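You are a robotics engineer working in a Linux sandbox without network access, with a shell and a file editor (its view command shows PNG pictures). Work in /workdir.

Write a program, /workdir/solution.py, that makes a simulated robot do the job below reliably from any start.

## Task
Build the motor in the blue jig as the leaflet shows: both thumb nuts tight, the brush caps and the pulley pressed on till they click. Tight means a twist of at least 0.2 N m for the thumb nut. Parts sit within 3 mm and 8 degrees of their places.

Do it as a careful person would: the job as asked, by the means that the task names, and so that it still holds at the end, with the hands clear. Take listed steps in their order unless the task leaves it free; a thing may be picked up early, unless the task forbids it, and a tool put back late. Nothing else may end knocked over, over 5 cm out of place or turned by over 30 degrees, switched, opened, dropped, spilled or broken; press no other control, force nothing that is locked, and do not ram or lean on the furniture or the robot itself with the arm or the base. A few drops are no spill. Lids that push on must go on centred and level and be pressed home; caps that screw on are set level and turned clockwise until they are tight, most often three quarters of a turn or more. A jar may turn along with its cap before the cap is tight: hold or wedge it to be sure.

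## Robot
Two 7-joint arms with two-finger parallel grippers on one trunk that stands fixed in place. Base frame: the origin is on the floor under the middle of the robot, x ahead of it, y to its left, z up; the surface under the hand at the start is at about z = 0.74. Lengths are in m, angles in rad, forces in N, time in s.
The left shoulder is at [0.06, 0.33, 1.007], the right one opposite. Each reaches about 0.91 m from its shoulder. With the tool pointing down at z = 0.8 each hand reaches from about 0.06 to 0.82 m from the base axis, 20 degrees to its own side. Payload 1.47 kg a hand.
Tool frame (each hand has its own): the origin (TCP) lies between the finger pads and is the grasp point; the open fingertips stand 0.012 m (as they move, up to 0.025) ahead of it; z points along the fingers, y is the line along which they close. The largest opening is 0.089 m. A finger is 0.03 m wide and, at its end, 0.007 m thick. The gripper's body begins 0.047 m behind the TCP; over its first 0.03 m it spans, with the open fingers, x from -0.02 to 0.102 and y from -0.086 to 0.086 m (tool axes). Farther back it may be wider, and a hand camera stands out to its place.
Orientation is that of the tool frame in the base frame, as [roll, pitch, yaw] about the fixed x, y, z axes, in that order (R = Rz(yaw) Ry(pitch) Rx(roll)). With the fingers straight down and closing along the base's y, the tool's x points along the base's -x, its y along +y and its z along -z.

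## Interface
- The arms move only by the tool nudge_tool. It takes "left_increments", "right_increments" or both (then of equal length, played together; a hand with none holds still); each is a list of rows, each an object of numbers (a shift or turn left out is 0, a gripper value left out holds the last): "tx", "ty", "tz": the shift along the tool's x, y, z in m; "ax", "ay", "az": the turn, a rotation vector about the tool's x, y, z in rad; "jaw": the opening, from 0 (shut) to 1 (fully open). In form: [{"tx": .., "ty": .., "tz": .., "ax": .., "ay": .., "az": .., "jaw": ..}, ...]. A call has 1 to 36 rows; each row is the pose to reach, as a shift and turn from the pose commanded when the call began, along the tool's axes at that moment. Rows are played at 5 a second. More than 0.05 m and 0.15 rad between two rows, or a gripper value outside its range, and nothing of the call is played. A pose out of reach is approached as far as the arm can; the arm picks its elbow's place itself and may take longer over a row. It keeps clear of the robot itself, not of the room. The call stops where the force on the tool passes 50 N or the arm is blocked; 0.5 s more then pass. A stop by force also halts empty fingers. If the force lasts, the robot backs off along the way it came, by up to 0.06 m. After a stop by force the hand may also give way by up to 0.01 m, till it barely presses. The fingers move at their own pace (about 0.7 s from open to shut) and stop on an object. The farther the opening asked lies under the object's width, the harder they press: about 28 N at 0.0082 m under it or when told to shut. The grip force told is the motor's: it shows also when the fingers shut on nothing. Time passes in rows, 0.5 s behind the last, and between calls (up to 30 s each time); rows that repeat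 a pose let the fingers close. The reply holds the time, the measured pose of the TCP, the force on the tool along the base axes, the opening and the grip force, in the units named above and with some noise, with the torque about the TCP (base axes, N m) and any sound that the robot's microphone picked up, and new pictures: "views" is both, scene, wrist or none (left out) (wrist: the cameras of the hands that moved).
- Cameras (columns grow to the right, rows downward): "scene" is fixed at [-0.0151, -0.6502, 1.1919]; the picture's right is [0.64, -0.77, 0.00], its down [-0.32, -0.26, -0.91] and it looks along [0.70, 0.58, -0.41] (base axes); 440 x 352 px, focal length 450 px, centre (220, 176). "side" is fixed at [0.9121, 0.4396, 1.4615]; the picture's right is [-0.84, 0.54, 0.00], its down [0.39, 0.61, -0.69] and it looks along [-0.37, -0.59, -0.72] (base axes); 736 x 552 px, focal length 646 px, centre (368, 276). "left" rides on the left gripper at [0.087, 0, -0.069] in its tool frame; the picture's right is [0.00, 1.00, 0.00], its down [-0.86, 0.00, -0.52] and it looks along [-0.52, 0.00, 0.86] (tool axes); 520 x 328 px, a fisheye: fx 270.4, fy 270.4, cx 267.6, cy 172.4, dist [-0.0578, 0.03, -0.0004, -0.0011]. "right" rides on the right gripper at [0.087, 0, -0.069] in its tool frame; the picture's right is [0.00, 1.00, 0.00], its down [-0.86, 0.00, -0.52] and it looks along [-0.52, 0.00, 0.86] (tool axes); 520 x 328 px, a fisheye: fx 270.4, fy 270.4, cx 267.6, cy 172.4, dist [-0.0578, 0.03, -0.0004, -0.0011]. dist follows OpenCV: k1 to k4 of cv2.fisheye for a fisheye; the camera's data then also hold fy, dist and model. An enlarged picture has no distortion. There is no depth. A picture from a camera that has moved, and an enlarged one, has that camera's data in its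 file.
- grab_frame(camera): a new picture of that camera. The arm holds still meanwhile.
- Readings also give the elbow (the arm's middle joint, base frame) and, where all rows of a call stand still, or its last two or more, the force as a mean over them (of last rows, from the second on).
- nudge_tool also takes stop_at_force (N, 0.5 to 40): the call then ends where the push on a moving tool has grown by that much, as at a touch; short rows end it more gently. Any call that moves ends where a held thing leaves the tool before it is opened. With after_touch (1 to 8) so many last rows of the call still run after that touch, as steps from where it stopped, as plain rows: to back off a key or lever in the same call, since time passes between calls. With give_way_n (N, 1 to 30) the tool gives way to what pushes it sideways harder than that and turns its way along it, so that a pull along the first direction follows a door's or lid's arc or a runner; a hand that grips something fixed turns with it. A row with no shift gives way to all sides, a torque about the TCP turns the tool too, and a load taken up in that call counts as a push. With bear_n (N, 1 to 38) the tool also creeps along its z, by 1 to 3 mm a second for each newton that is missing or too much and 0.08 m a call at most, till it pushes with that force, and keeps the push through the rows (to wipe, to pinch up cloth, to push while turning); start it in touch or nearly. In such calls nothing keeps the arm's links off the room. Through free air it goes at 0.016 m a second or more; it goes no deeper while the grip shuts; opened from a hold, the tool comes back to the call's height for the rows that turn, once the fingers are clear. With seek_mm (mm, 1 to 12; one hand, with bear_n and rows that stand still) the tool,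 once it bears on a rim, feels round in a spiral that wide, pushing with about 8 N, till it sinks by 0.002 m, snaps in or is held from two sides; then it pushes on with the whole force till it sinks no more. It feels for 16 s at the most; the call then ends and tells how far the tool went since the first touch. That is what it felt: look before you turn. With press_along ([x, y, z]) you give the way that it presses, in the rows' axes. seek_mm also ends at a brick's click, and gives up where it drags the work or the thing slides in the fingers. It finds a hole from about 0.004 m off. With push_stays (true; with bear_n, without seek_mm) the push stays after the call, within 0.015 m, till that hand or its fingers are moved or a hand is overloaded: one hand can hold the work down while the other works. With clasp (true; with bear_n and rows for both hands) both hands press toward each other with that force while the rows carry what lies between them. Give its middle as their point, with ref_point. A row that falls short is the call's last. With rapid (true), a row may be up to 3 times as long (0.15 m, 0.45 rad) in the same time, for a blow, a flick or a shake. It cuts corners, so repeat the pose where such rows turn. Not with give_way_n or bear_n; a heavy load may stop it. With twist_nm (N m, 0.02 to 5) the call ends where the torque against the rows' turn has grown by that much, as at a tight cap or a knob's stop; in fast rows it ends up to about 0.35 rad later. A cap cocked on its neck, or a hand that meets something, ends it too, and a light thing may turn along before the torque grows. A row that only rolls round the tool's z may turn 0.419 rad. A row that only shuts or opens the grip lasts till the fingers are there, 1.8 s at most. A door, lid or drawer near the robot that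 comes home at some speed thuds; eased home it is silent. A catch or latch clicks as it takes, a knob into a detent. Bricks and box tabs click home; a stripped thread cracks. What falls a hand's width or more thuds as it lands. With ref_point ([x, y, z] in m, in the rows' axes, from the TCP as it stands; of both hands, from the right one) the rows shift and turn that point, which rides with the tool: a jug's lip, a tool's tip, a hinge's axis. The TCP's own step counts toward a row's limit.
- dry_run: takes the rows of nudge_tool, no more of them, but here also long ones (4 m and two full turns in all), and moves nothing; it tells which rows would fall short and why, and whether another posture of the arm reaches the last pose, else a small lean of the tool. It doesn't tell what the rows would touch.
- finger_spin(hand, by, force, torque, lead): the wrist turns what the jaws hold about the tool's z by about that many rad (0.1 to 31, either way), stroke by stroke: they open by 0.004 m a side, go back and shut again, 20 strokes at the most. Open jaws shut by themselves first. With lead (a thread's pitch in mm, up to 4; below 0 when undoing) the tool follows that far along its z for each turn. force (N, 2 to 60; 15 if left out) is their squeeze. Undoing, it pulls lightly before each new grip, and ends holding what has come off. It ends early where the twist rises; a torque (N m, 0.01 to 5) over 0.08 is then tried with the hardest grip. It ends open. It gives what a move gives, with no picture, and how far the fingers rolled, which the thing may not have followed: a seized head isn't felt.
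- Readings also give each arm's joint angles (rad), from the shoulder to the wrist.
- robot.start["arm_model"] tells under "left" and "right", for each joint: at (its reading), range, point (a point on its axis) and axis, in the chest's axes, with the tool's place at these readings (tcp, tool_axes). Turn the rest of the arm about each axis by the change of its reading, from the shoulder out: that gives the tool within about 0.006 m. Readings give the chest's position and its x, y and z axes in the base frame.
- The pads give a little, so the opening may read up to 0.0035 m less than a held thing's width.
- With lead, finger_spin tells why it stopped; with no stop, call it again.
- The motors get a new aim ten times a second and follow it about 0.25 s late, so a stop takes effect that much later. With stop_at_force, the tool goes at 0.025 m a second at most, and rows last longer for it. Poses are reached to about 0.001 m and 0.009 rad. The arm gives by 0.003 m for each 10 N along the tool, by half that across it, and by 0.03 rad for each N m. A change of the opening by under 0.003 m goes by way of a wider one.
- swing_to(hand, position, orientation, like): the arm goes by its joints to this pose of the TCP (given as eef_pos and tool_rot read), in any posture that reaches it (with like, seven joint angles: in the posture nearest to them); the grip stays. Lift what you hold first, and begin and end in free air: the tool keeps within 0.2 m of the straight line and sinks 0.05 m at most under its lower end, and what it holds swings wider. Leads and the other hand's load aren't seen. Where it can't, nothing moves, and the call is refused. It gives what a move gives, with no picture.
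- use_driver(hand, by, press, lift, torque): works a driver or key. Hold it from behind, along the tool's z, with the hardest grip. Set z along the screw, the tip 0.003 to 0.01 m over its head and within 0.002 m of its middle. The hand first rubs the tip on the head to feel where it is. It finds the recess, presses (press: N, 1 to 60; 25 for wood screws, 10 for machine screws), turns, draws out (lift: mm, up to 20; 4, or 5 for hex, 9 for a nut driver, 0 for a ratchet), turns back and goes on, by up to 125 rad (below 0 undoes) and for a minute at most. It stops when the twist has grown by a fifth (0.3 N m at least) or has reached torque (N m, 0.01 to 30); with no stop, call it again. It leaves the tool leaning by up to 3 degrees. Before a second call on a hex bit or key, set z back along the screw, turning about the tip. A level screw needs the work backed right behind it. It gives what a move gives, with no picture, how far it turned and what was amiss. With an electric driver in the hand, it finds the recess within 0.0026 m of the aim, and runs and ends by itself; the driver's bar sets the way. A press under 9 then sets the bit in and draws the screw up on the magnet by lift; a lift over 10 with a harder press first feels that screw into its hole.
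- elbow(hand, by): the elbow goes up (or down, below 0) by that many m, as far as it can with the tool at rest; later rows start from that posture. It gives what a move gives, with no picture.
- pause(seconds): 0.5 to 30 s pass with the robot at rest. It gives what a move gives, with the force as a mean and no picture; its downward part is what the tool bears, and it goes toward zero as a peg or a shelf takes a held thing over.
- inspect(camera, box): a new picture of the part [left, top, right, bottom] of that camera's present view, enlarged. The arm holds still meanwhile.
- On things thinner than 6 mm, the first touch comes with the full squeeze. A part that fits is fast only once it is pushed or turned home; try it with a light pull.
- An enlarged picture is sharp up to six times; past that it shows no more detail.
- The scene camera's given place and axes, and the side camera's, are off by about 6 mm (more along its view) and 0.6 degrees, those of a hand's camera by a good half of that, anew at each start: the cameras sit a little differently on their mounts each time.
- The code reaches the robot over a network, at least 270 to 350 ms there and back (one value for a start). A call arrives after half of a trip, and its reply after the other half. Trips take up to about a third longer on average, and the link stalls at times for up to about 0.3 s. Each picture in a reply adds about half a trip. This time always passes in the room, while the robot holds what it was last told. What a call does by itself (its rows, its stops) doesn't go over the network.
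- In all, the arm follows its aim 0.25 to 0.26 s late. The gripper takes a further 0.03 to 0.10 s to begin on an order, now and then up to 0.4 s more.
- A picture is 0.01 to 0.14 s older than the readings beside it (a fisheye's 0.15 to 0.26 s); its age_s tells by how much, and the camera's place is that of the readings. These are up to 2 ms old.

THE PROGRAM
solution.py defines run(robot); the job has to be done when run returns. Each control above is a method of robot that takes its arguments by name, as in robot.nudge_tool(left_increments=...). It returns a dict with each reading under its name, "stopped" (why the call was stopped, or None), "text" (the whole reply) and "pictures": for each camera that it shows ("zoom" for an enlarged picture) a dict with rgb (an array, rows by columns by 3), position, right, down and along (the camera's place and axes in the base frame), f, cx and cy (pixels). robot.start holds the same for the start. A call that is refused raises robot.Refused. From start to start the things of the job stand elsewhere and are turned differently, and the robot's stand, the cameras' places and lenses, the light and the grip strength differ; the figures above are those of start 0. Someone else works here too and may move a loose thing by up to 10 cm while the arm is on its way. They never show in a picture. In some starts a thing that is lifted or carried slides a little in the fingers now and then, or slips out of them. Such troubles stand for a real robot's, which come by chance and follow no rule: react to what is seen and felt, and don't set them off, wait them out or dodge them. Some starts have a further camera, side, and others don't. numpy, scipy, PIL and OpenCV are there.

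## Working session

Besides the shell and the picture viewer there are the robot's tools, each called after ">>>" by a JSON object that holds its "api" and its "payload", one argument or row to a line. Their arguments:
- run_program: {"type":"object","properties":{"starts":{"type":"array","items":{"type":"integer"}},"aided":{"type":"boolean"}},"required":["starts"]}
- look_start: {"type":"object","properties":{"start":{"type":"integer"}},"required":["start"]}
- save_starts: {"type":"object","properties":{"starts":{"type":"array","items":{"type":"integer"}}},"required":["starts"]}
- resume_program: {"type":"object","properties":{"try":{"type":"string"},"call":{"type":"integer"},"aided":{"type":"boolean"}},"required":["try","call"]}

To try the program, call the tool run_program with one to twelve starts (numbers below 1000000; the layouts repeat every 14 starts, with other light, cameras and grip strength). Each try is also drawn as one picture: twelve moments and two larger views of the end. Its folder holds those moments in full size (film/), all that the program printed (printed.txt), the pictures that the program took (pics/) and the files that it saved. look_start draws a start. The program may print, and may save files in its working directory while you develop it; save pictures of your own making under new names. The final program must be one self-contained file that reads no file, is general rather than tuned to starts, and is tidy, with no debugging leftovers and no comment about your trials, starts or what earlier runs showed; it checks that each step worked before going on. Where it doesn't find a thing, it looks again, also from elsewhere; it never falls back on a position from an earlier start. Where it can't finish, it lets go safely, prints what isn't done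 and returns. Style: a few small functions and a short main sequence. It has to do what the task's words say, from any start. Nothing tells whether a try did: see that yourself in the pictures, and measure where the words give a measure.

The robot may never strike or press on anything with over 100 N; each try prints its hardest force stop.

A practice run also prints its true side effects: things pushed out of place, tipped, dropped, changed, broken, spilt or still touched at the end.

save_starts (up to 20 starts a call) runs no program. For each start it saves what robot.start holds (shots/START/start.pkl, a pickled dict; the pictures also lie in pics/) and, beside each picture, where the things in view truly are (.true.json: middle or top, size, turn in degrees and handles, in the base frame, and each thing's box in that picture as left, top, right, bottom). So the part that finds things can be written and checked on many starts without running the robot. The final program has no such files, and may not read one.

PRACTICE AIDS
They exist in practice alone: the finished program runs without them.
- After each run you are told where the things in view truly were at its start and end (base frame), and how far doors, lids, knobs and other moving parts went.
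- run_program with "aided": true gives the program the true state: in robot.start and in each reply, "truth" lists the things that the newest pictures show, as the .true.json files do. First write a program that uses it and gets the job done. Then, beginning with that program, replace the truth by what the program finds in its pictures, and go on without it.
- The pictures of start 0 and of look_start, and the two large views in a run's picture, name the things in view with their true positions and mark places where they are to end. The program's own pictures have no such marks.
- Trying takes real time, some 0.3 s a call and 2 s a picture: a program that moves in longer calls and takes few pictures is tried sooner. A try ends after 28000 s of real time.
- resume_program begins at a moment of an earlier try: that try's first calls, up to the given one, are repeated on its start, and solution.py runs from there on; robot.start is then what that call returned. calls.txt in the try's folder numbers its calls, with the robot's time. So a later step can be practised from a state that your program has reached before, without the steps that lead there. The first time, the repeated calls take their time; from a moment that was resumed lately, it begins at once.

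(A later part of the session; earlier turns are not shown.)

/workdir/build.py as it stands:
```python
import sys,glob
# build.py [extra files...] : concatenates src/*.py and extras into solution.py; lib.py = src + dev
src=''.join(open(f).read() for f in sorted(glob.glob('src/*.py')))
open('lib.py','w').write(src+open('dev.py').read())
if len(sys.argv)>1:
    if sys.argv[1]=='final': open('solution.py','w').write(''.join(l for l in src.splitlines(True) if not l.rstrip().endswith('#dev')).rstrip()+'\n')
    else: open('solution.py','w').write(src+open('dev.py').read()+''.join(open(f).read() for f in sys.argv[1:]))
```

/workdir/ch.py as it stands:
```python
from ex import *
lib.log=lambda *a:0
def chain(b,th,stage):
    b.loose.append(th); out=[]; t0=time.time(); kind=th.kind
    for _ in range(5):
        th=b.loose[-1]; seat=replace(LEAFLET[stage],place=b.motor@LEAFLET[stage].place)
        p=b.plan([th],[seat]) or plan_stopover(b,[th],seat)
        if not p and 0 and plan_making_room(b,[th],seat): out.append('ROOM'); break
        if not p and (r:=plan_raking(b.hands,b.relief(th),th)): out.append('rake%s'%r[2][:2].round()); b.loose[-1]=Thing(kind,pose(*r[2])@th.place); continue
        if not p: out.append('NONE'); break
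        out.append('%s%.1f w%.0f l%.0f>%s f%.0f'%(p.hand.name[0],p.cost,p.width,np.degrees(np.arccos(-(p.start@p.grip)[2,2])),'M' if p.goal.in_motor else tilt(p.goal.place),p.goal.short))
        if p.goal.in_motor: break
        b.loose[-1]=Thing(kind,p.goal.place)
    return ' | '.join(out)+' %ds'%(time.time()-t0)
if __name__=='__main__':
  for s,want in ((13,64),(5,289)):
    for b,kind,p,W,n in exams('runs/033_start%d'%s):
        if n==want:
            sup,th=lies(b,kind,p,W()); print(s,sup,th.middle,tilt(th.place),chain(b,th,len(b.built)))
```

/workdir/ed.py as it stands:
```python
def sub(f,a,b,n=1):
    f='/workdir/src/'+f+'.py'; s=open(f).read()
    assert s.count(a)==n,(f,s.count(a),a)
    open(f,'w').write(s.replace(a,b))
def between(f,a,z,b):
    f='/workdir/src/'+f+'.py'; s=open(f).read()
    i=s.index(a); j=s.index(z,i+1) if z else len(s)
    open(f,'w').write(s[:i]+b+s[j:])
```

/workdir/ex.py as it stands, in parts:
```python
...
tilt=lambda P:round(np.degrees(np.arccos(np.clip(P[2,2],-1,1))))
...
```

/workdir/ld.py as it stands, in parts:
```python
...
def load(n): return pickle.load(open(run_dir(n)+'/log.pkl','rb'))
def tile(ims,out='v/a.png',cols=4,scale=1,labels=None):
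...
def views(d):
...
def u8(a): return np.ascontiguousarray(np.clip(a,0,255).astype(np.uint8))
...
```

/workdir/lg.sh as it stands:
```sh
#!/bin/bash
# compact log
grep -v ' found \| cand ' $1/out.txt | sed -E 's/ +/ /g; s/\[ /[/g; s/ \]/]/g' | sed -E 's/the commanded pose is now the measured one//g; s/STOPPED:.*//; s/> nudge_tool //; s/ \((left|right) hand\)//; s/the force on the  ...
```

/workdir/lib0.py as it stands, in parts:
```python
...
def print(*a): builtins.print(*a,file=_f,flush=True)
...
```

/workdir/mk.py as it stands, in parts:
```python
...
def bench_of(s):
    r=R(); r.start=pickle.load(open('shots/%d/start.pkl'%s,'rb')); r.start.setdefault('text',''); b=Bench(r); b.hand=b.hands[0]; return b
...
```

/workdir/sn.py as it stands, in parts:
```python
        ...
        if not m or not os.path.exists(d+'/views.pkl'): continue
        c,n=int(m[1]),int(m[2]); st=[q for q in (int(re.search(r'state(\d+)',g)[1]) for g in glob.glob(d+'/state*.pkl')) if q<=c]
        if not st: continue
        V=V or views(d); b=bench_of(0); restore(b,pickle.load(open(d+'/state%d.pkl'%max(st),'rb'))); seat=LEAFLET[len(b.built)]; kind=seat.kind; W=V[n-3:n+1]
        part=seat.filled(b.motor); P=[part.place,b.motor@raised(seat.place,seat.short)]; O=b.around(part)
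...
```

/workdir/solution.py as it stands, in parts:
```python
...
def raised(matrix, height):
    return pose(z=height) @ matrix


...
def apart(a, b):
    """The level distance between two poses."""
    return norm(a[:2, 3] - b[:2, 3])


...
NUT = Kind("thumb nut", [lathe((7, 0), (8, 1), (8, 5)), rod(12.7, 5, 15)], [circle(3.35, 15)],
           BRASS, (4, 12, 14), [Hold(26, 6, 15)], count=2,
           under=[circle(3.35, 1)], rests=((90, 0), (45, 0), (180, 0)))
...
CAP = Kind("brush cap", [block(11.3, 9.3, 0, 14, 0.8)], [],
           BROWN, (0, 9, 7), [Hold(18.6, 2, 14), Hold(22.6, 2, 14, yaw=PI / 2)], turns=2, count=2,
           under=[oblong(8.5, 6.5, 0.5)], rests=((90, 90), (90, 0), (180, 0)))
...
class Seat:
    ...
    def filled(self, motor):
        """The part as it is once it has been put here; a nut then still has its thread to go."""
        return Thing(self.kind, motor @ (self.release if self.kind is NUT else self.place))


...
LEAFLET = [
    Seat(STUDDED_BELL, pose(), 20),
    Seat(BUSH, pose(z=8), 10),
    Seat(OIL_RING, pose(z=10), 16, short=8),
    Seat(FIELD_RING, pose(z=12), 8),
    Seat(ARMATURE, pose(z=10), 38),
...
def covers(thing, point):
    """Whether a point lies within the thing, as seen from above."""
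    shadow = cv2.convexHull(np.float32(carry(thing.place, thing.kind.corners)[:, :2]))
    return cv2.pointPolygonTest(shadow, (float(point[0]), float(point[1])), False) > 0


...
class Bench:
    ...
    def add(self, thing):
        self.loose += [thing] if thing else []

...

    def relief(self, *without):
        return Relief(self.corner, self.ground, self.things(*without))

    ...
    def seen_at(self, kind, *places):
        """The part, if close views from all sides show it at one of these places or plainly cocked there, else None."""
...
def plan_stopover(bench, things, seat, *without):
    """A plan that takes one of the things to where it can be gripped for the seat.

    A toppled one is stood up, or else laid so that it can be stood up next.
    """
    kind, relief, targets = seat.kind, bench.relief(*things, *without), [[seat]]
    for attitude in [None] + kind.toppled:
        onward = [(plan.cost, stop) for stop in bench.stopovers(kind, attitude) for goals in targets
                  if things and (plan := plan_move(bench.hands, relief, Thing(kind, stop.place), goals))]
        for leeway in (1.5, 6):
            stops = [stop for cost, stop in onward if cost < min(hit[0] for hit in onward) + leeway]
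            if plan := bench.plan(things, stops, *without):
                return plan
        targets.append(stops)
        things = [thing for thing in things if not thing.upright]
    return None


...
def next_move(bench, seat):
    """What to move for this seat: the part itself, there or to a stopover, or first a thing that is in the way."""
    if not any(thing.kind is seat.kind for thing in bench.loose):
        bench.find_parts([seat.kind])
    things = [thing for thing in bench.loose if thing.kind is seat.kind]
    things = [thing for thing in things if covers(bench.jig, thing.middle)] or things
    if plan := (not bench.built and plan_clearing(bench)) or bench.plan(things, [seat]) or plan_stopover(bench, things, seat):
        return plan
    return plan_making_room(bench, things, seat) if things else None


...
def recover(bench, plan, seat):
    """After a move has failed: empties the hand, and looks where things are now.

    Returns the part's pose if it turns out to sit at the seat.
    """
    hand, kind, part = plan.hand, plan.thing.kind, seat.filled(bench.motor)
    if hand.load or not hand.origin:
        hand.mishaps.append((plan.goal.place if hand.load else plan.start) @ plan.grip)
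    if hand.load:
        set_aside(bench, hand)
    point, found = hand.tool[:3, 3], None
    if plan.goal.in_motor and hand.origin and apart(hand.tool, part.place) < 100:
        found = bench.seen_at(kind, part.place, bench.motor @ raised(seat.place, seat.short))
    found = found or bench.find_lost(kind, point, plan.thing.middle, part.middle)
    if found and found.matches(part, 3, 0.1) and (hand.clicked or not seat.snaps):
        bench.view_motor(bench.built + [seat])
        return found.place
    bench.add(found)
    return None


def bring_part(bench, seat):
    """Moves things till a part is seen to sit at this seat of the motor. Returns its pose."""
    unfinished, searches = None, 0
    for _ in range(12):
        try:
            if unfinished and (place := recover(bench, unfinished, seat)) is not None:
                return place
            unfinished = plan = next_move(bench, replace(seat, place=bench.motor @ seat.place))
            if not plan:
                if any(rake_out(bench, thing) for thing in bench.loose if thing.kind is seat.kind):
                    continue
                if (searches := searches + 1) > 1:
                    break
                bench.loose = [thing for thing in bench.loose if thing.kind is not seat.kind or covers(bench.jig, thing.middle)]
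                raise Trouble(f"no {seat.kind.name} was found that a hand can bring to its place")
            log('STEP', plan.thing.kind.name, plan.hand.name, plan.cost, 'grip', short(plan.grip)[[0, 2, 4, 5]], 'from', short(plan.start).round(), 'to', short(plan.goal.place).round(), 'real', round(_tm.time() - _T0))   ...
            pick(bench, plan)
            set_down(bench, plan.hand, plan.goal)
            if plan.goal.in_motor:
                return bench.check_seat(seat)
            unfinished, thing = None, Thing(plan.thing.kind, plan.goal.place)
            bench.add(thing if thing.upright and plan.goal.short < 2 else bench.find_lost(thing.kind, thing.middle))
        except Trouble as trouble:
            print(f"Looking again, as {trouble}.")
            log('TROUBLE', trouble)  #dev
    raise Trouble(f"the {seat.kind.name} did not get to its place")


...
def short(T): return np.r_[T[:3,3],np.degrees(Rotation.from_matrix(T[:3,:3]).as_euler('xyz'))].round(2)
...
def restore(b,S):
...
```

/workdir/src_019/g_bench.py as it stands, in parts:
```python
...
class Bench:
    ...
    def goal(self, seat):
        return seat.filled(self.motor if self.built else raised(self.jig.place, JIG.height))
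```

>>> {"api": "run_program", "payload": {
  "starts": [5,7,9,13,6,8]
}}

```text
start 5: the program ran to its end; ended at 1166 s after 508 calls; force stops 0; side effects: none; picture: runs/035_start5/film.png
truly, at the start (base frame, m): studded end bell middle [0.381, 0.237, 0.8], turned 161.0 degrees; bronze bush middle [0.422, 0.057, 0.749], turned 12.0 degrees; bronze bush middle [0.714, 0.121, 0.749], turned -15.0 degrees; oil ring middle [0.555, 0.239, 0.744], turned -101.0 degrees; oil ring middle [0.625, 0.17, 0.744], turned -94.0 degrees; field ring middle [0.337, 0.131, 0.766], turned 53.0 degrees; armature middle [0.58, 0.044, 0.809], turned -115.0 degrees; stud sleeve middle [0.699, 0.247, 0.785], turned -90.0 degrees; stud sleeve middle [0.699, 0.189, 0.785], turned -90.0 degrees; thrust collar middle [0.647, 0.012, 0.744], turned -136.0 degrees; top end bell middle [0.429, -0.099, 0.764], turned -87.0 degrees; thick washer middle [0.69, 0.006, 0.744], turned -178.0 degrees; brush cartridge middle [0.496, -0.259, 0.75], turned -79.0 degrees; thick washer middle [0.594, -0.164, 0.744], turned 163.0 degrees; brush cartridge middle [0.622, -0.053, 0.75], turned -33.0 degrees; thumb nut middle [0.751, -0.055, 0.747], turned -50.0 degrees
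truly, at the end (base frame, m): studded end bell middle [0.564, 0.054, 0.81], turned -90.0 degrees; bronze bush middle [0.564, 0.054, 0.767], turned -32.0 degrees; bronze bush middle [0.564, 0.054, 0.856], turned -1.0 degrees; oil ring middle [0.564, 0.054, 0.764], turned -144.0 degrees; oil ring middle [0.564, 0.054, 0.851], turned -109.0 degrees; field ring middle [0.564, 0.054, 0.788], turned 8.0 degrees; armature middle [0.564, 0.054, 0.819], turned -126.0 degrees; stud sleeve middle [0.564, 0.009, 0.799], turned -134.0 degrees; stud sleeve middle [0.563, 0.1, 0.799], turned -41.0 degrees; thrust collar middle [0.564, 0.054, 0.836], turned -134.0 degrees; top end bell middle [0.564, 0.054, 0.832], turned -90.0 degrees; thick washer middle [0.564, 0.1, 0.851], turned -176.0 degrees; brush cartridge middle [0.605, 0.053, 0.83], turned -90.0 degrees; thick washer middle [0.563, 0.007, 0.851], turned 177.0 degrees; brush cartridge middle [0.523, 0.054, 0.83], turned -90.0 degrees; thumb nut middle [0.564, 0.1, 0.862], turned 19.0 degrees
Looking again, as the stud sleeve slipped out of the fingers.
Looking again, as the brush cartridge slipped out of the fingers.
Looking again, as the brush cap slipped out of the fingers.
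Looking again, as the brush cap slipped out of the fingers.
Looking again, as the pulley slipped out of the fingers.
The motor is built.

start 7: the program ran to its end; ended at 2353 s after 867 calls; force stops 0; side effects: none; picture: runs/035_start7/film.png
truly, at the start (base frame, m): studded end bell middle [0.551, 0.042, 0.8], turned -12.0 degrees; bronze bush middle [0.617, 0.166, 0.749], turned -135.0 degrees; bronze bush middle [0.473, -0.117, 0.749], turned -114.0 degrees; oil ring middle [0.436, 0.065, 0.744], turned 129.0 degrees; oil ring middle [0.549, 0.193, 0.744], turned -24.0 degrees; field ring middle [0.702, -0.103, 0.766], turned -60.0 degrees; armature middle [0.787, 0.227, 0.757], turned 124.0 degrees; stud sleeve middle [0.699, 0.097, 0.785], turned -90.0 degrees; stud sleeve middle [0.699, 0.039, 0.785], turned -90.0 degrees; thrust collar middle [0.758, -0.359, 0.744], turned -45.0 degrees; top end bell middle [0.375, -0.096, 0.764], turned 109.0 degrees; thick washer middle [0.652, -0.384, 0.744], turned -161.0 degrees; brush cartridge middle [0.463, -0.436, 0.75], turned -89.0 degrees; thick washer middle [0.584, -0.336, 0.744], turned -79.0 degrees; brush cartridge middle [0.629, -0.146, 0.75], turned -12.0 degrees; thumb nut middle [0.591, -0.241, 0.747], turned -156.0 degrees
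truly, at the end (base frame, m): studded end bell middle [0.564, -0.095, 0.81], turned -90.0 degrees; bronze bush middle [0.565, -0.096, 0.856], turned 62.0 degrees; bronze bush middle [0.565, -0.096, 0.767], turned -42.0 degrees; oil ring middle [0.565, -0.095, 0.764], turned 142.0 degrees; oil ring middle [0.564, -0.096, 0.851], turned -83.0 degrees; field ring middle [0.564, -0.095, 0.788], turned 2.0 degrees; armature middle [0.564, -0.095, 0.819], turned 127.0 degrees; stud sleeve middle [0.564, -0.142, 0.799], turned -120.0 degrees; stud sleeve middle [0.565, -0.05, 0.799], turned -91.0 degrees; thrust collar middle [0.564, -0.095, 0.836], turned 17.0 degrees; top end bell middle [0.565, -0.096, 0.832], turned 89.0 degrees; thick washer middle [0.566, -0.05, 0.851], turned -58.0 degrees; brush cartridge middle [0.605, -0.097, 0.83], turned -91.0 degrees; thick washer middle [0.564, -0.142, 0.851], turned -66.0 degrees; brush cartridge middle [0.524, -0.095, 0.83], turned -90.0 degrees; thumb nut middle [0.565, -0.049, 0.862], turned -109.0 degrees
Looking again, as the field ring slipped out of the fingers.
Looking again, as the oil ring slipped out of the fingers.
Looking again, as the bronze bush slipped out of the fingers.
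Looking again, as the thick washer is not where it was.
Looking again, as the brush cartridge slipped out of the fingers.
Looking again, as the brush cap slipped out of the fingers.
The motor is built.

start 9: the program ran to its end; ended at 3202 s after 1180 calls; force stops 0; side effects: none; picture: runs/035_start9/film.png
truly, at the start (base frame, m): studded end bell middle [0.44, 0.014, 0.8], turned -19.0 degrees; bronze bush middle [0.673, 0.342, 0.749], turned -77.0 degrees; bronze bush middle [0.689, -0.026, 0.749], turned -84.0 degrees; oil ring middle [0.585, 0.13, 0.744], turned 77.0 degrees; oil ring middle [0.811, 0.346, 0.744], turned -89.0 degrees; field ring middle [0.418, 0.285, 0.766], turned 141.0 degrees; armature middle [0.374, 0.113, 0.799], turned 94.0 degrees; stud sleeve middle [0.699, 0.197, 0.785], turned -90.0 degrees; stud sleeve middle [0.699, 0.139, 0.785], turned -90.0 degrees; thrust collar middle [0.639, 0.079, 0.744], turned 153.0 degrees; top end bell middle [0.526, -0.162, 0.764], turned 19.0 degrees; thick washer middle [0.383, -0.079, 0.744], turned 126.0 degrees; brush cartridge middle [0.729, 0.035, 0.75], turned -175.0 degrees; thick washer middle [0.73, -0.073, 0.744], turned -127.0 degrees; brush cartridge middle [0.697, -0.199, 0.75], turned 146.0 degrees; thumb nut middle [0.5, 0.221, 0.747], turned 137.0 degrees
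truly, at the end (base frame, m): studded end bell middle [0.564, 0.006, 0.81], turned -89.0 degrees; bronze bush middle [0.564, 0.005, 0.856], turned -58.0 degrees; bronze bush middle [0.564, 0.006, 0.767], turned -40.0 degrees; oil ring middle [0.563, 0.006, 0.764], turned 98.0 degrees; oil ring middle [0.564, 0.005, 0.851], turned -120.0 degrees; field ring middle [0.564, 0.006, 0.788], turned 89.0 degrees; armature middle [0.563, 0.006, 0.819], turned 80.0 degrees; stud sleeve middle [0.564, -0.04, 0.799], turned -60.0 degrees; stud sleeve middle [0.563, 0.053, 0.799], turned -119.0 degrees; thrust collar middle [0.563, 0.006, 0.836], turned 123.0 degrees; top end bell middle [0.564, 0.006, 0.832], turned 90.0 degrees; thick washer middle [0.564, 0.052, 0.851], turned 101.0 degrees; brush cartridge middle [0.523, 0.006, 0.83], turned 90.0 degrees; thick washer middle [0.564, -0.04, 0.851], turned -157.0 degrees; brush cartridge middle [0.606, 0.006, 0.83], turned 90.0 degrees; thumb nut middle [0.564, -0.04, 0.862], turned -6.0 degrees
Looking again, as the bronze bush slipped out of the fingers.
Looking again, as the oil ring slipped out of the fingers.
Looking again, as the field ring slipped out of the fingers.
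Looking again, as the oil ring slipped out of the fingers.
Looking again, as the bronze bush slipped out of the fingers.
Looking again, as the thick washer slipped out of the fingers.
Looking again, as the thumb nut slipped out of the fingers.
Looking again, as the thumb nut slipped out of the fingers.
Looking again, as the brush cap slipped out of the fingers.
The motor is built.

start 13: the program ran to its end; ended at 2106 s after 733 calls; force stops 0; side effects: none; picture: runs/035_start13/film.png
truly, at the start (base frame, m): studded end bell middle [0.597, 0.143, 0.8], turned 172.0 degrees; bronze bush middle [0.401, -0.039, 0.749], turned -3.0 degrees; bronze bush middle [0.44, 0.047, 0.749], turned -102.0 degrees; oil ring middle [0.762, 0.295, 0.744], turned 73.0 degrees; oil ring middle [0.453, -0.006, 0.744], turned 166.0 degrees; field ring middle [0.484, 0.285, 0.766], turned 40.0 degrees; armature middle [0.75, 0.246, 0.799], turned 143.0 degrees; stud sleeve middle [0.699, 0.197, 0.785], turned -90.0 degrees; stud sleeve middle [0.699, 0.139, 0.785], turned -90.0 degrees; thrust collar middle [0.763, -0.112, 0.744], turned -90.0 degrees; top end bell middle [0.541, -0.172, 0.764], turned -85.0 degrees; thick washer middle [0.593, -0.075, 0.744], turned 143.0 degrees; brush cartridge middle [0.713, -0.113, 0.75], turned 174.0 degrees; thick washer middle [0.661, -0.108, 0.744], turned -78.0 degrees; brush cartridge middle [0.451, -0.27, 0.75], turned -101.0 degrees; thumb nut middle [0.466, -0.075, 0.747], turned -172.0 degrees
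truly, at the end (base frame, m): studded end bell middle [0.564, 0.006, 0.81], turned 90.0 degrees; bronze bush middle [0.564, 0.005, 0.856], turned -37.0 degrees; bronze bush middle [0.564, 0.006, 0.767], turned -148.0 degrees; oil ring middle [0.565, 0.005, 0.851], turned 26.0 degrees; oil ring middle [0.564, 0.006, 0.764], turned -163.0 degrees; field ring middle [0.565, 0.006, 0.788], turned -35.0 degrees; armature middle [0.564, 0.005, 0.819], turned 85.0 degrees; stud sleeve middle [0.564, -0.04, 0.799], turned -135.0 degrees; stud sleeve middle [0.564, 0.052, 0.799], turned 179.0 degrees; thrust collar middle [0.564, 0.005, 0.836], turned 30.0 degrees; top end bell middle [0.565, 0.005, 0.832], turned -91.0 degrees; thick washer middle [0.564, -0.04, 0.851], turned 56.0 degrees; brush cartridge middle [0.524, 0.006, 0.83], turned 89.0 degrees; thick washer middle [0.565, 0.052, 0.851], turned -91.0 degrees; brush cartridge middle [0.606, 0.005, 0.83], turned -91.0 degrees; thumb nut middle [0.564, -0.04, 0.862], turned 14.0 degrees
Looking again, as the oil ring slipped out of the fingers.
Looking again, as the top end bell is not where it was.
Looking again, as the oil ring slipped out of the fingers.
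Looking again, as the brush cap slipped out of the fingers.
Not done: the brush cap did not get to its place; still to be fitted: brush cap, brush cap, pulley.

start 6: the program ran to its end; ended at 2086 s after 798 calls; force stops 0; side effects: none; picture: runs/035_start6/film.png
truly, at the start (base frame, m): studded end bell middle [0.371, 0.205, 0.8], turned -97.0 degrees; bronze bush middle [0.609, 0.307, 0.749], turned -171.0 degrees; bronze bush middle [0.823, 0.259, 0.749], turned 100.0 degrees; oil ring middle [0.799, 0.363, 0.744], turned -127.0 degrees; oil ring middle [0.662, 0.083, 0.744], turned -12.0 degrees; field ring middle [0.406, 0.088, 0.766], turned -106.0 degrees; armature middle [0.605, 0.184, 0.799], turned -101.0 degrees; stud sleeve middle [0.699, 0.247, 0.785], turned -90.0 degrees; stud sleeve middle [0.699, 0.189, 0.785], turned -90.0 degrees; thrust collar middle [0.589, 0.359, 0.744], turned 108.0 degrees; top end bell middle [0.447, -0.035, 0.764], turned 67.0 degrees; thick washer middle [0.575, -0.177, 0.744], turned 109.0 degrees; brush cartridge middle [0.623, -0.145, 0.75], turned -132.0 degrees; thick washer middle [0.56, -0.129, 0.744], turned 158.0 degrees; brush cartridge middle [0.629, -0.179, 0.75], turned 84.0 degrees; thumb nut middle [0.57, -0.068, 0.747], turned 164.0 degrees
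truly, at the end (base frame, m): studded end bell middle [0.565, 0.056, 0.81], turned -90.0 degrees; bronze bush middle [0.566, 0.055, 0.856], turned -46.0 degrees; bronze bush middle [0.565, 0.056, 0.767], turned 128.0 degrees; oil ring middle [0.565, 0.055, 0.851], turned -157.0 degrees; oil ring middle [0.565, 0.057, 0.764], turned -55.0 degrees; field ring middle [0.565, 0.056, 0.788], turned -150.0 degrees; armature middle [0.565, 0.056, 0.819], turned -130.0 degrees; stud sleeve middle [0.565, 0.011, 0.799], turned -157.0 degrees; stud sleeve middle [0.564, 0.102, 0.799], turned -134.0 degrees; thrust collar middle [0.565, 0.056, 0.836], turned 32.0 degrees; top end bell middle [0.565, 0.055, 0.832], turned 90.0 degrees; thick washer middle [0.565, 0.01, 0.851], turned 124.0 degrees; brush cartridge middle [0.606, 0.056, 0.83], turned 90.0 degrees; thick washer middle [0.565, 0.102, 0.851], turned -167.0 degrees; brush cartridge middle [0.524, 0.056, 0.83], turned 90.0 degrees; thumb nut middle [0.564, 0.102, 0.862], turned 112.0 degrees
Looking again, as the bronze bush slipped out of the fingers.
Looking again, as the stud sleeve slipped out of the fingers.
Looking again, as the thick washer slipped out of the fingers.
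Looking again, as the thumb nut slipped out of the fingers.
Looking again, as the brush cartridge slipped out of the fingers.
Looking again, as the brush cap slipped out of the fingers.
The motor is built.

start 8: the program ran to its end; ended at 1983 s after 813 calls; force stops 0; side effects: none; picture: runs/035_start8/film.png
truly, at the start (base frame, m): studded end bell middle [0.535, 0.014, 0.8], turned -128.0 degrees; bronze bush middle [0.672, -0.186, 0.749], turned -171.0 degrees; bronze bush middle [0.425, -0.097, 0.749], turned -19.0 degrees; oil ring middle [0.371, 0.05, 0.744], turned 133.0 degrees; oil ring middle [0.758, 0.17, 0.744], turned -160.0 degrees; field ring middle [0.458, 0.13, 0.766], turned -84.0 degrees; armature middle [0.563, 0.162, 0.799], turned -100.0 degrees; stud sleeve middle [0.699, 0.047, 0.785], turned -90.0 degrees; stud sleeve middle [0.699, -0.011, 0.785], turned -90.0 degrees; thrust collar middle [0.537, -0.252, 0.744], turned 103.0 degrees; top end bell middle [0.429, -0.449, 0.764], turned -147.0 degrees; thick washer middle [0.753, -0.47, 0.744], turned -148.0 degrees; brush cartridge middle [0.691, -0.127, 0.75], turned -139.0 degrees; thick washer middle [0.582, -0.44, 0.744], turned -136.0 degrees; brush cartridge middle [0.659, -0.362, 0.75], turned 158.0 degrees; thumb nut middle [0.384, -0.19, 0.747], turned 153.0 degrees
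truly, at the end (base frame, m): studded end bell middle [0.565, -0.145, 0.81], turned -90.0 degrees; bronze bush middle [0.565, -0.146, 0.767], turned -110.0 degrees; bronze bush middle [0.565, -0.145, 0.856], turned -130.0 degrees; oil ring middle [0.565, -0.145, 0.764], turned 148.0 degrees; oil ring middle [0.565, -0.146, 0.851], turned 173.0 degrees; field ring middle [0.565, -0.145, 0.788], turned -53.0 degrees; armature middle [0.564, -0.145, 0.819], turned -144.0 degrees; stud sleeve middle [0.565, -0.1, 0.799], turned -97.0 degrees; stud sleeve middle [0.565, -0.191, 0.799], turned -117.0 degrees; thrust collar middle [0.564, -0.145, 0.836], turned 93.0 degrees; top end bell middle [0.565, -0.146, 0.832], turned -90.0 degrees; thick washer middle [0.566, -0.1, 0.851], turned -177.0 degrees; brush cartridge middle [0.524, -0.145, 0.83], turned 90.0 degrees; thick washer middle [0.564, -0.192, 0.851], turned -108.0 degrees; brush cartridge middle [0.606, -0.146, 0.83], turned 90.0 degrees; thumb nut middle [0.565, -0.191, 0.862], turned 36.0 degrees
Looking again, as the bronze bush slipped out of the fingers.
Looking again, as the thrust collar slipped out of the fingers.
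Looking again, as the stud sleeve slipped out of the fingers.
Looking again, as the stud sleeve slipped out of the fingers.
Looking again, as the thick washer slipped out of the fingers.
The motor is built.
```

```bash
cd /workdir && for d in runs/035_*; do echo == $d; ./lg.sh $d | grep 'RAKE\|DROP\|TROUBLE\|Error\| lost \| seen ' | cut -c1-110 | head -32; done
```

```text
== runs/035_start13
[267 c124 v48] DROP row 4 of 12 call 2
[271 c126 v48] TROUBLE the oil ring slipped out of the fingers
[292 c134 v52] seen 0.43 0.19 [-0.8 3.5 3.6 14.2 6.5 0.8]
[292 c134 v52] seen 0.46 0.17 [-5.3 2.4 9.4 23. 21.7 4.5]
[292 c134 v52] seen 0.44 0.19 [-1.6 -2.2 0.4 -0.8 4.4 0.]
[292 c134 v52] seen 0.52 0.15 [0.9 0.4 6.8 0.3 -0.2 -0.4]
[342 c151 v60] lost 0.93 (array([452., -5., 744.]), 0)
[342 c151 v60] RAKE oil ring left [452. -5. 744.] [-35. 20. 0.] [465. -13. 776. 180. -17. -30.]
[420 c173 v68] lost 0.83 (array([432., 5., 744.]), 1)
[420 c173 v68] RAKED oil ring True 1.0 [-19. 10. -0.] 1.0
[666 c272 v96] TROUBLE the top end bell is not where it was
[709 c289 v104] lost 0.69 (array([442., -169., 764.]), 0)
[709 c289 v104] RAKE top end bell right [442. -169. 764.] [20. -35. 0.] [430. -148. 814. -163. 0. 30.]
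[803 c309 v112] lost 0.65 (array([461., -199., 764.]), 0)
[803 c309 v112] RAKED top end bell True 1.0 [18. -30. 0.] 1.0
[879 c331 v118] DROP row 2 of 5 call 1
[884 c333 v118] TROUBLE the oil ring slipped out of the fingers
[925 c350 v126] lost 0.86 (array([763., 297., 744.]), 1)
[1720 c575 v171] DROP row 0 of 6 call 4
[1723 c577 v171] TROUBLE the brush cap slipped out of the fingers
[1758 c590 v175] seen 0.37 0.55 [1.2 -2.7 -1.8 -9. 0.1 -0.1]
[1758 c590 v175] seen 0.45 0.65 [-0.6 -6.4 2.8 -30.7 -0.4 -1.2]
[1758 c590 v175] seen 0.36 0.66 [0.4 -1.6 -2.9 12.5 -4.3 1.6]
[1758 c590 v175] seen 0.81 0.69 [-0.5 0.6 -2.9 32.2 -0.2 -0.6]
== runs/035_start5
[455 c209 v73] DROP row 0 of 30 call 4
[458 c211 v73] TROUBLE the stud sleeve slipped out of the fingers
[477 c219 v77] seen 0.79 0.79 [0.8 0.2 -1. -0. -0.2 0.]
[865 c379 v117] DROP row 5 of 7 call 3
[870 c381 v117] TROUBLE the brush cartridge slipped out of the fingers
[895 c390 v121] seen 0.7 0.46 [0.3 2.4 4. 7. -18. 0.2]
[895 c390 v121] seen 0.81 0.48 [-0. -0.4 4.1 -1.7 -16.9 1.8]
[895 c390 v121] RAKED brush cartridge False 0.96 [0. 0. 0.] 0.96
[981 c431 v135] DROP row 0 of 7 call 4
[985 c433 v135] TROUBLE the brush cap slipped out of the fingers
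[1012 c444 v139] seen 0.89 0.7 [-0.4 -0.4 -0.6 -0.6 1. 0.]
[1044 c457 v144] DROP row 0 of 6 call 4
[1048 c459 v144] TROUBLE the brush cap slipped out of the fingers
[1074 c468 v148] seen 0.89 0.69 [-0.2 -0.1 0.9 -0.2 1. -1.8]
[1074 c468 v148] RAKED brush cap False 1.0 [0. 0. 0.] 1.0
[1127 c495 v157] DROP row 3 of 5 call 3
[1132 c497 v157] TROUBLE the pulley slipped out of the fingers
[1154 c505 v161] seen 0.92 0.78 [-1.8 0.3 -0.7 -0.1 -0.1 0.]
== runs/035_start6
[203 c96 v41] DROP row 4 of 20 call 2
[209 c98 v41] TROUBLE the bronze bush slipped out of the fingers
[249 c114 v49] lost 0.75 (array([608., 334., 750.]), 72)
[249 c114 v49] RAKE bronze bush left [608. 334. 750.] [-28. -28. 0.] [612. 338. 788. -163. 0. -45.]
[332 c134 v57] lost 0.7 (array([589., 308., 750.]), 72)
[374 c142 v61] lost 0.23 (array([696., 247., 753.]), 166)
[374 c142 v61] RAKED bronze bush True 0.3 [-19. -26. 0.] 0.31
[589 c230 v86] DROP row 0 of 32 call 4
[592 c232 v86] TROUBLE the stud sleeve slipped out of the fingers
[613 c240 v90] seen 0.77 0.79 [0.9 1. -0.5 0. 0. 0.]
[838 c343 v121] DROP row 0 of 17 call 4
[842 c345 v121] TROUBLE the thick washer slipped out of the fingers
[866 c354 v125] seen 0.9 0.49 [0.6 0.4 -0.2 -0.2 -0. -0.1]
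[1006 c402 v136] DROP row 0 of 5 call 3
[1011 c404 v136] TROUBLE the thumb nut slipped out of the fingers
[1031 c412 v140] seen 0.22 0.0 [-0.7 3.3 -1.4 3.1 -5.4 -0.2]
[1031 c412 v140] seen 0.25 0.0 [-7.3 4.1 -2.6 12.8 20.6 3.]
[1031 c412 v140] seen 0.22 0.0 [-0.7 3.3 -1.4 3.1 -5.4 -0.2]
[1031 c412 v140] seen 0.25 0.0 [-7.3 4.1 -2.6 12.8 20.6 3.]
[1074 c428 v148] lost 0.0 None
[1195 c486 v176] lost 0.78 (array([365., 224., 748.]), 179)
[1195 c486 v176] RAKE thumb nut left [365. 224. 748.] [39. -10. 0.] [352. 228. 783. 180. 17. -15.]
[1266 c506 v184] lost 0.78 (array([402., 214., 748.]), 179)
[1266 c506 v184] RAKED thumb nut True -1.0 [38. -10. 0.] -1.0
[1361 c536 v195] lost 0.85 (array([471., -69., 753.]), 91)
[1443 c566 v206] lost 0.68 (array([393., 67., 748.]), 1)
[1590 c610 v216] DROP row 4 of 7 call 3
[1595 c612 v216] TROUBLE the brush cartridge slipped out of the fingers
[1624 c622 v220] seen 0.87 0.59 [-0.3 -0.7 -0. -0.3 -0. 0.4]
[1689 c653 v230] DROP row 4 of 7 call 3
[1695 c655 v230] TROUBLE the brush cap slipped out of the fingers
[1720 c664 v234] seen 0.51 0.01 [2.7 4. -2.8 7. -1.3 0.7]
== runs/035_start7
[346 c149 v54] DROP row 0 of 9 call 3
[351 c151 v54] TROUBLE the field ring slipped out of the fingers
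[370 c159 v58] seen 0.56 0.23 [1.3 0.4 -0.7 -0. 0.4 0.]
[462 c191 v70] lost 0.78 (array([435., 54., 757.]), 90)
[712 c284 v97] DROP row 0 of 12 call 4
[720 c286 v97] TROUBLE the oil ring slipped out of the fingers
[746 c295 v101] seen 0.41 0.51 [1.2 -2.7 1. 2.6 -0.6 -0.]
[746 c295 v101] seen 0.47 0.43 [-0.2 -8.5 -7. 6.9 25.6 0.1]
[746 c295 v101] seen 0.41 0.51 [1.2 -2.7 1. 2.6 -0.6 -0.]
[746 c295 v101] seen 0.47 0.43 [-0.2 -8.5 -7. 6.9 25.6 0.1]
[791 c311 v109] lost 0.64 (array([570., -89., 856.]), 24)
[791 c311 v109] RAKED oil ring False 0.92 [0. 0. 0.] 0.92
[856 c333 v115] TROUBLE the bronze bush slipped out of the fingers
[897 c350 v123] lost 0.85 (array([622., 189., 751.]), 87)
[897 c350 v123] RAKE bronze bush left [622. 189. 751.] [-39. 10. 0.] [634. 186. 790. 180. -17. -15.]
[971 c370 v131] lost 0.89 (array([580., 200., 751.]), 91)
[971 c370 v131] RAKED bronze bush True 0.06 [-42. 11. 0.] -0.01
[1079 c416 v145] TROUBLE the thick washer is not where it was
[1120 c433 v153] lost 0.92 (array([741., -367., 744.]), 1)
[1428 c552 v182] DROP row 0 of 7 call 3
[1433 c554 v182] TROUBLE the brush cartridge slipped out of the fingers
[1453 c562 v186] seen 0.58 0.03 [-2.9 -3. -2.8 -6. 0.1 0.4]
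[1453 c562 v186] seen 0.67 0.02 [1.7 -2.6 -8.4 -11.1 0. -0.2]
[1453 c562 v186] seen 0.58 0.03 [-2.9 -3. -2.8 -6. 0.1 0.4]
[1453 c562 v186] seen 0.67 0.02 [1.7 -2.6 -8.4 -11.1 0. -0.2]
[1495 c578 v194] lost 0.78 (array([504., -122., 746.]), 92)
[1495 c578 v194] RAKE brush cartridge right [504. -122. 746.] [-20. -35. 0.] [504. -122. 777. -151. 0. -30.]
[1589 c600 v202] lost 0.74 (array([488., -148., 746.]), 89)
[1688 c637 v214] DROP row 0 of 6 call 4
[1692 c639 v214] TROUBLE the brush cap slipped out of the fingers
[1715 c649 v218] seen 0.43 0.01 [1.6 -0.6 -3.4 4.8 2. -0.2]
[1715 c649 v218] seen 0.8 0.01 [6.1 1.5 -11.9 2.6 -0.2 -0.6]
== runs/035_start8
[221 c102 v41] TROUBLE the bronze bush slipped out of the fingers
[240 c110 v45] seen 0.4 0.0 [-3. -5.8 -4.2 -12.4 8. -1.2]
[240 c110 v45] seen 0.46 0.0 [1.3 0.1 -7.2 5.4 -13.6 -15.4]
[240 c110 v45] seen 0.4 0.0 [-3. -5.8 -4.2 -12.4 8. -1.2]
[240 c110 v45] seen 0.46 0.0 [1.3 0.1 -7.2 5.4 -13.6 -15.4]
[281 c126 v53] lost 0.0 None
[400 c183 v81] lost 0.18 (array([553., 202., 752.]), 100)
[431 c191 v85] lost 0.16 (array([683., 15., 756.]), 71)
[570 c258 v117] lost 0.17 (array([554., 202., 750.]), 85)
[602 c266 v121] lost 0.15 (array([691., 28., 749.]), 76)
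[785 c339 v141] DROP row 0 of 24 call 4
[788 c341 v141] TROUBLE the thrust collar slipped out of the fingers
[810 c349 v145] seen 0.91 0.47 [0.2 0.6 -0.2 0. -0.5 0.]
[842 c361 v150] DROP row 0 of 30 call 4
[845 c363 v150] TROUBLE the stud sleeve slipped out of the fingers
[866 c371 v154] seen 0.76 0.82 [-0.1 0.1 -0.8 0.1 0. 0.]
[901 c384 v159] DROP row 0 of 30 call 4
[904 c386 v159] TROUBLE the stud sleeve slipped out of the fingers
[928 c395 v163] seen 0.78 0.82 [0.3 -1.2 -0.7 -0.1 -0. 0.]
[1267 c533 v217] lost 0.77 (array([386., -96., 751.]), 90)
[1355 c563 v228] lost 0.78 (array([399., -5., 749.]), 0)
[1451 c602 v240] DROP row 3 of 5 call 1
[1455 c604 v240] TROUBLE the thick washer slipped out of the fingers
[1496 c621 v248] lost 0.89 (array([752., -470., 744.]), 0)
[1496 c621 v248] RAKE thick washer right [752. -470. 744.] [-28. 28. 0.] [751. -469. 776. 180. -43. -45.]
[1568 c643 v256] lost 0.85 (array([730., -448., 744.]), 1)
[1568 c643 v256] RAKED thick washer True 1.0 [-22. 22. -0.] 1.0
== runs/035_start9
[265 c109 v42] DROP row 23 of 29 call 2
[274 c111 v42] TROUBLE the bronze bush slipped out of the fingers
[294 c119 v46] seen 0.49 0.0 [5.6 2.8 -3.9 6.8 -11.2 -0.8]
[294 c119 v46] seen 0.53 0.0 [-4.2 0.6 -10.7 0.3 14.5 -1.4]
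[294 c119 v46] seen 0.49 0.0 [5.6 2.8 -3.9 6.8 -11.2 -0.8]
[294 c119 v46] seen 0.53 0.0 [-4.2 0.6 -10.7 0.3 14.5 -1.4]
[334 c135 v54] lost 0.82 (array([596., 93., 750.]), 72)
[334 c135 v54] RAKE bronze bush left [596. 93. 750.] [-40. 0. 0.] [591. 93. 785. 137. 0. 90.]
[403 c155 v62] lost 0.86 (array([591., 97., 750.]), 73)
[403 c155 v62] RAKED bronze bush True 0.3 [-5. 3. 0.] 0.3
[497 c187 v69] DROP row 0 of 11 call 4
[501 c189 v69] TROUBLE the oil ring slipped out of the fingers
[524 c198 v73] seen 0.87 0.39 [-0.2 0.9 -0.7 1.3 -1. 0.]
[543 c206 v76] DROP row 3 of 20 call 2
[547 c208 v76] TROUBLE the field ring slipped out of the fingers
[587 c224 v84] lost 0.88 (array([419., 288., 766.]), 0)
[587 c224 v84] RAKE field ring left [419. 288. 766.] [20. -35. 0.] [412. 300. 817. -163. 0. 30.]
[654 c244 v92] lost 0.81 (array([425., 274., 766.]), 1)
[654 c244 v92] RAKED field ring True 1.0 [6. -13. -0.] 1.0
[768 c292 v107] DROP row 3 of 5 call 1
[885 c342 v122] DROP row 0 of 12 call 4
[888 c344 v122] TROUBLE the oil ring slipped out of the fingers
[911 c353 v126] seen 0.81 0.6 [-1.5 -0.3 -1.1 1.2 0.3 -0.]
[1000 c384 v138] lost 0.85 (array([378., 41., 751.]), 91)
[1071 c408 v143] TROUBLE the bronze bush slipped out of the fingers
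[1129 c432 v155] lost 0.0 None
[1258 c491 v179] lost 0.82 (array([313., -47., 750.]), 72)
[1363 c529 v189] DROP row 12 of 14 call 2
[1369 c531 v189] TROUBLE the thick washer slipped out of the fingers
[1390 c539 v193] seen 0.38 0.0 [0.4 -2.4 0.2 -18.7 0.6 -0.1]
[1390 c539 v193] seen 0.59 0.0 [1.7 -0.8 -7.9 -4. -10. 0.2]
[1390 c539 v193] seen 0.38 0.0 [0.4 -2.4 0.2 -18.7 0.6 -0.1]
```

```bash
cd /workdir && ./lg.sh runs/035_start13 | sed -n '/c590 v175/,$p' | grep -v ' lean \|closer\|missing' | tail -n +5 | cut -c1-150 | head -20; grep -h ' real ' runs/035*/out.txt | grep -v STEP; ./lg.sh runs/035_start8 | grep 'news\|closer' | cut -c1-170 | head -8; cat > t.py <<'E'
from ld import *
V=views('runs/035_start13'); tile([cv2.resize(u8(V[n].rgb),(250,250)) for n in range(172,176)],cols=4)
E
python3 t.py
```

```text
[1758 c590 v175] STEP brush cap right 1.94 grip [0. 27. 0. 0.] from [671. -66. 740. 0. 0. 0.] to [446. -71. 740. 0. 0. 90.] real 3560
[1785 c593 v176] sight 0.98 [0.72 -0.33 0. 0. 0. 0.3]
[1787 c594 v176] at [0.26 0.56 -0.25 0.02 0. 0.27]
[1789 c596 v177] held 19.1 0.88 [-0.21 -0.89 -0.65 0.08 0.01 0.49]
[1796 c599 v178] load 1.0 [0.1 0.39 0. 0. 0. -0.55] slid 0.9 [3.02 0.23 2.61 0.53 -3.35 -0.83]
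[1802 c601 v178] down -0.3 [0.12 0.15] [0. -1.2 3.7]
[1805 c603 v178] STEP brush cap right 0.69 grip [0. 27. 0. 0.] from [446. -71. 740. 0. 0. 90.] to [374. -15. 740. 0. 0. 60.] real 3613
[1814 c606 v179] sight 0.95 [0.14 0.19 0. 0. 0. 0.07]
[1817 c607 v179] at [-0.59 0.18 0.75 -0.09 0. -0.17]
[1818 c609 v180] held 19.2 0.98 [1.4 -0.83 1.05 0.12 -0.07 0.69]
[1824 c612 v181] load 0.94 [-0.04 0.3 0. 0. 0. -0.93] slid 0.94 [1.21 0.12 1.25 -0.13 -0.37 -0.8]
[1830 c614 v181] ["row 5: F
[1830 c614 v181] down 0.1 [-0.44 0.91] [0.1 -0.6 1.4]
[1833 c616 v181] STEP brush cap left 0.69 grip [-0. 26.95 0. 90.] from [374. -15. 740. 0. 0. -120.] to [462. 117. 740. 0. 0. -90.] real 3653
[1848 c619 v182] sight 0.94 [-0.06 -0.36 0. 0. 0. -0.5]
[1851 c620 v182] at [-0.27 -0.79 1.5 0.21 0.17 0.1]
[1852 c622 v183] held 23.4 0.95 [-0.16 1.34 1.3 -0.18 -0.23 -0.29]
[1858 c625 v184] load 0.96 [-0.03 0.08 0. 0. -0. 0.06] slid 0.88 [0.09 0.45 0.81 -2.93 -0.49 0.25]
[1864 c627 v184] ["row 6: F
[1864 c627 v184] down -0.2 [1.49 -0.95] [0. 0.7 0.6]
[2106 c733 v208] real 3992.06
[1166 c508 v162] real 1959.57
[2086 c798 v279] real 3013.55
[2352 c867 v296] real 3521.92
[1982 c813 v298] real 2928.91
[3202 c1180 v419] real 4856.48
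[262 c118 v49] news [(1.69, [687.0, -22.0, 748.0])]
[313 c134 v57] news []
[378 c175 v77] news [(0.42, [561.0, 200.0, 748.0]), (0.34, [689.0, 29.0, 760.0])]
[483 c212 v95] news []
[548 c250 v113] news [(0.42, [561.0, 200.0, 748.0]), (0.34, [689.0, 30.0, 760.0])]
[1164 c503 v206] closer bronze bush 0.43 0.71 [227.95 -178.22 747.09 0.02 72.9 169.11]
[1249 c525 v213] news [(1.73, [385.0, -96.0, 748.0])]
[1337 c555 v224] news [(2.0, [399.0, -5.0, 748.0])]
```

View /workdir/v/a.png

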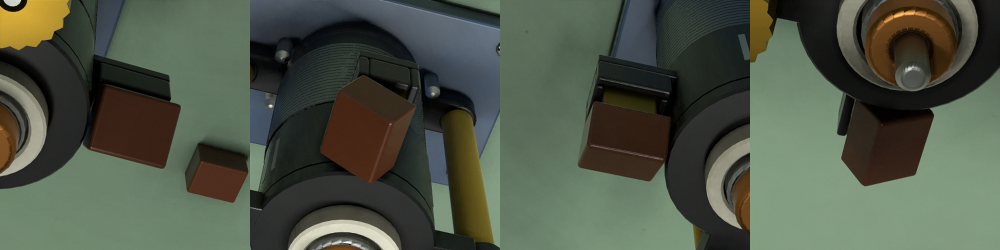

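```bash
cd /workdir && python3 - <<'E'
from ed import *
sub('g_bench','''    def relief(self, *without):''','''    def on_motor(self, thing):
        """Whether a loose thing lies on the jig or hangs on the motor."""
        return covers(self.jig, thing.middle) or (thing.lowest > self.table + 20 and apart(thing.place, self.motor) < 90)

    def relief(self, *without):''')
sub('h_work',"things = [thing for thing in things if covers(bench.jig, thing.middle)] or things","things = [thing for thing in things if bench.on_motor(thing)] or things")
sub('h_work',"thing.kind is not seat.kind or covers(bench.jig, thing.middle)]","thing.kind is not seat.kind or bench.on_motor(thing)]")
sub('h_work','bench.relief(*things, *without), [[seat]]','bench.relief(*filter(bench.on_motor, things), *without), [[seat]]')
sub('h_work',"found = bench.seen_at(kind, part.place, bench.motor @ raised(seat.place, seat.short))","found = bench.seen_at(kind, part.place, *[raised(part.place, seat.short)] * (kind is not NUT and seat.short > 0))")
E
python3 build.py; cat > t.py <<'E'
from ch import *
import os
d='runs/035_start13'; st=max(q for q in (int(re.search(r'state(\d+)',g)[1]) for g in glob.glob(d+'/state*.pkl')) if q<=590)
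b=bench_of(0); restore(b,pickle.load(open(d+'/state%d.pkl'%st,'rb'))); seat=LEAFLET[len(b.built)]; W=views(d)[172:176]; b.close_views=lambda *a:W
part=seat.filled(b.motor); th=b.seen_at(CAP,part.place,raised(part.place,8)); b.add(th); print(b.on_motor(th),tilt(th.place))
p=next_move(b,replace(seat,place=b.motor@seat.place)); print(p.thing is th,p.cost,short(p.goal.place))
E
(OMP_NUM_THREADS=1 python3 t.py; OMP_NUM_THREADS=1 python3 mock.py 1 12 | cut -c1-200) & OMP_NUM_THREADS=1 python3 mock.py 7 10| cut -c1-200; wait; python3 build.py final; python3 -m pyflakes solution.py 2>&1 | head; awk 'length>125' solution.py | wc -l; grep -c '' solution.py; grep -n 'log(\|#dev\|keep(\|Spy' solution.py; cp -r src src_036; cp solution.py final_036.py
```

```text
True 32
    armature left [-13.16   0.    32.68  -0.   -80.   180.  ] pick [764.31 211.78 769.67 180.   -10.    33.69] 0.7543219932150489 goal [434.11 112.18 756.51  90.    90.     0.  ] 0.0 put [434.11  79.5
    armature left [-13.25   0.    80.21 180.   -70.     0.  ] pick [434.11  31.96 769.76 180.    20.   -90.  ] -0.8980926628090025 goal [564.11 -94.82 759.31   0.     0.     0.02] 0.0 put [550.86 -94.
7 cpu 52 t 786 calls 262 pics 101 rmature STOP l 2.8 l80; FIND; rmature l 8.1 l70;  sleeve l 5.4 l10;  sleeve l 5.1 l10; rtridge STOP r 3.6 l-0; ush cap r 6.1 l-0; ush cap r 8.3 l10 set()
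10 cpu 35 t 732 calls 248 pics 98  collar r 7.6 l20;  sleeve r 5.9 l20;  sleeve r 6.5 l20; il ring l 9.4 l30; ze bush r 6.4 l20; rtridge STOP r 4.2 l-0; ush cap r 5.1 l-0; ush cap r 5.4 l-0 set()
1 cpu 43 t 762 calls 254 pics 99 rmature STOP l 2.6 l-0; il ring r 6.2 l10; ze bush r 5.9 l10; ush cap r 6.1 l-0; ush cap r 6.0 l-0 set()
    brush cartridge left [ -0.    -9.4   39.56 180.   -50.    90.  ] pick [731.38  19.28 778.93 180.   -50.   -73.91] -0.8564380709913535 goal [468.09   1.37 739.38   0.     0.   180.  ] 0.0 put [468.
12 cpu 40 t 802 calls 266 pics 101 rmature l 6.0 l20;  sleeve l 5.4 l10;  sleeve l 5.2 l10; il ring r 8.5 l30; umb nut r 5.0 l-0; rtridge STOP l 9.6 l50; ush cap r 6.0 l-0; ush cap STOP r 6.5 l30; ush
python3.13: No module named pyflakes
9
1751
378:        tones = np.log(self.rgb + 8) @ np.float32([[1 / 3, 1, 0], [1 / 3, -1, 1], [1 / 3, 0, -1]])
441:        shades = np.log(colours + 25) + 0.5 * (colours / 255) ** 8      # the camera flattens what is nearly white
Traceback (most recent call last):
  File "/workdir/t.py", line 6, in <module>
    p=next_move(b,replace(seat,place=b.motor@seat.place)); print(p.thing is th,p.cost,short(p.goal.place))
                                                                 ^^^^^^^
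AttributeError: 'NoneType' object has no attribute 'thing'
```

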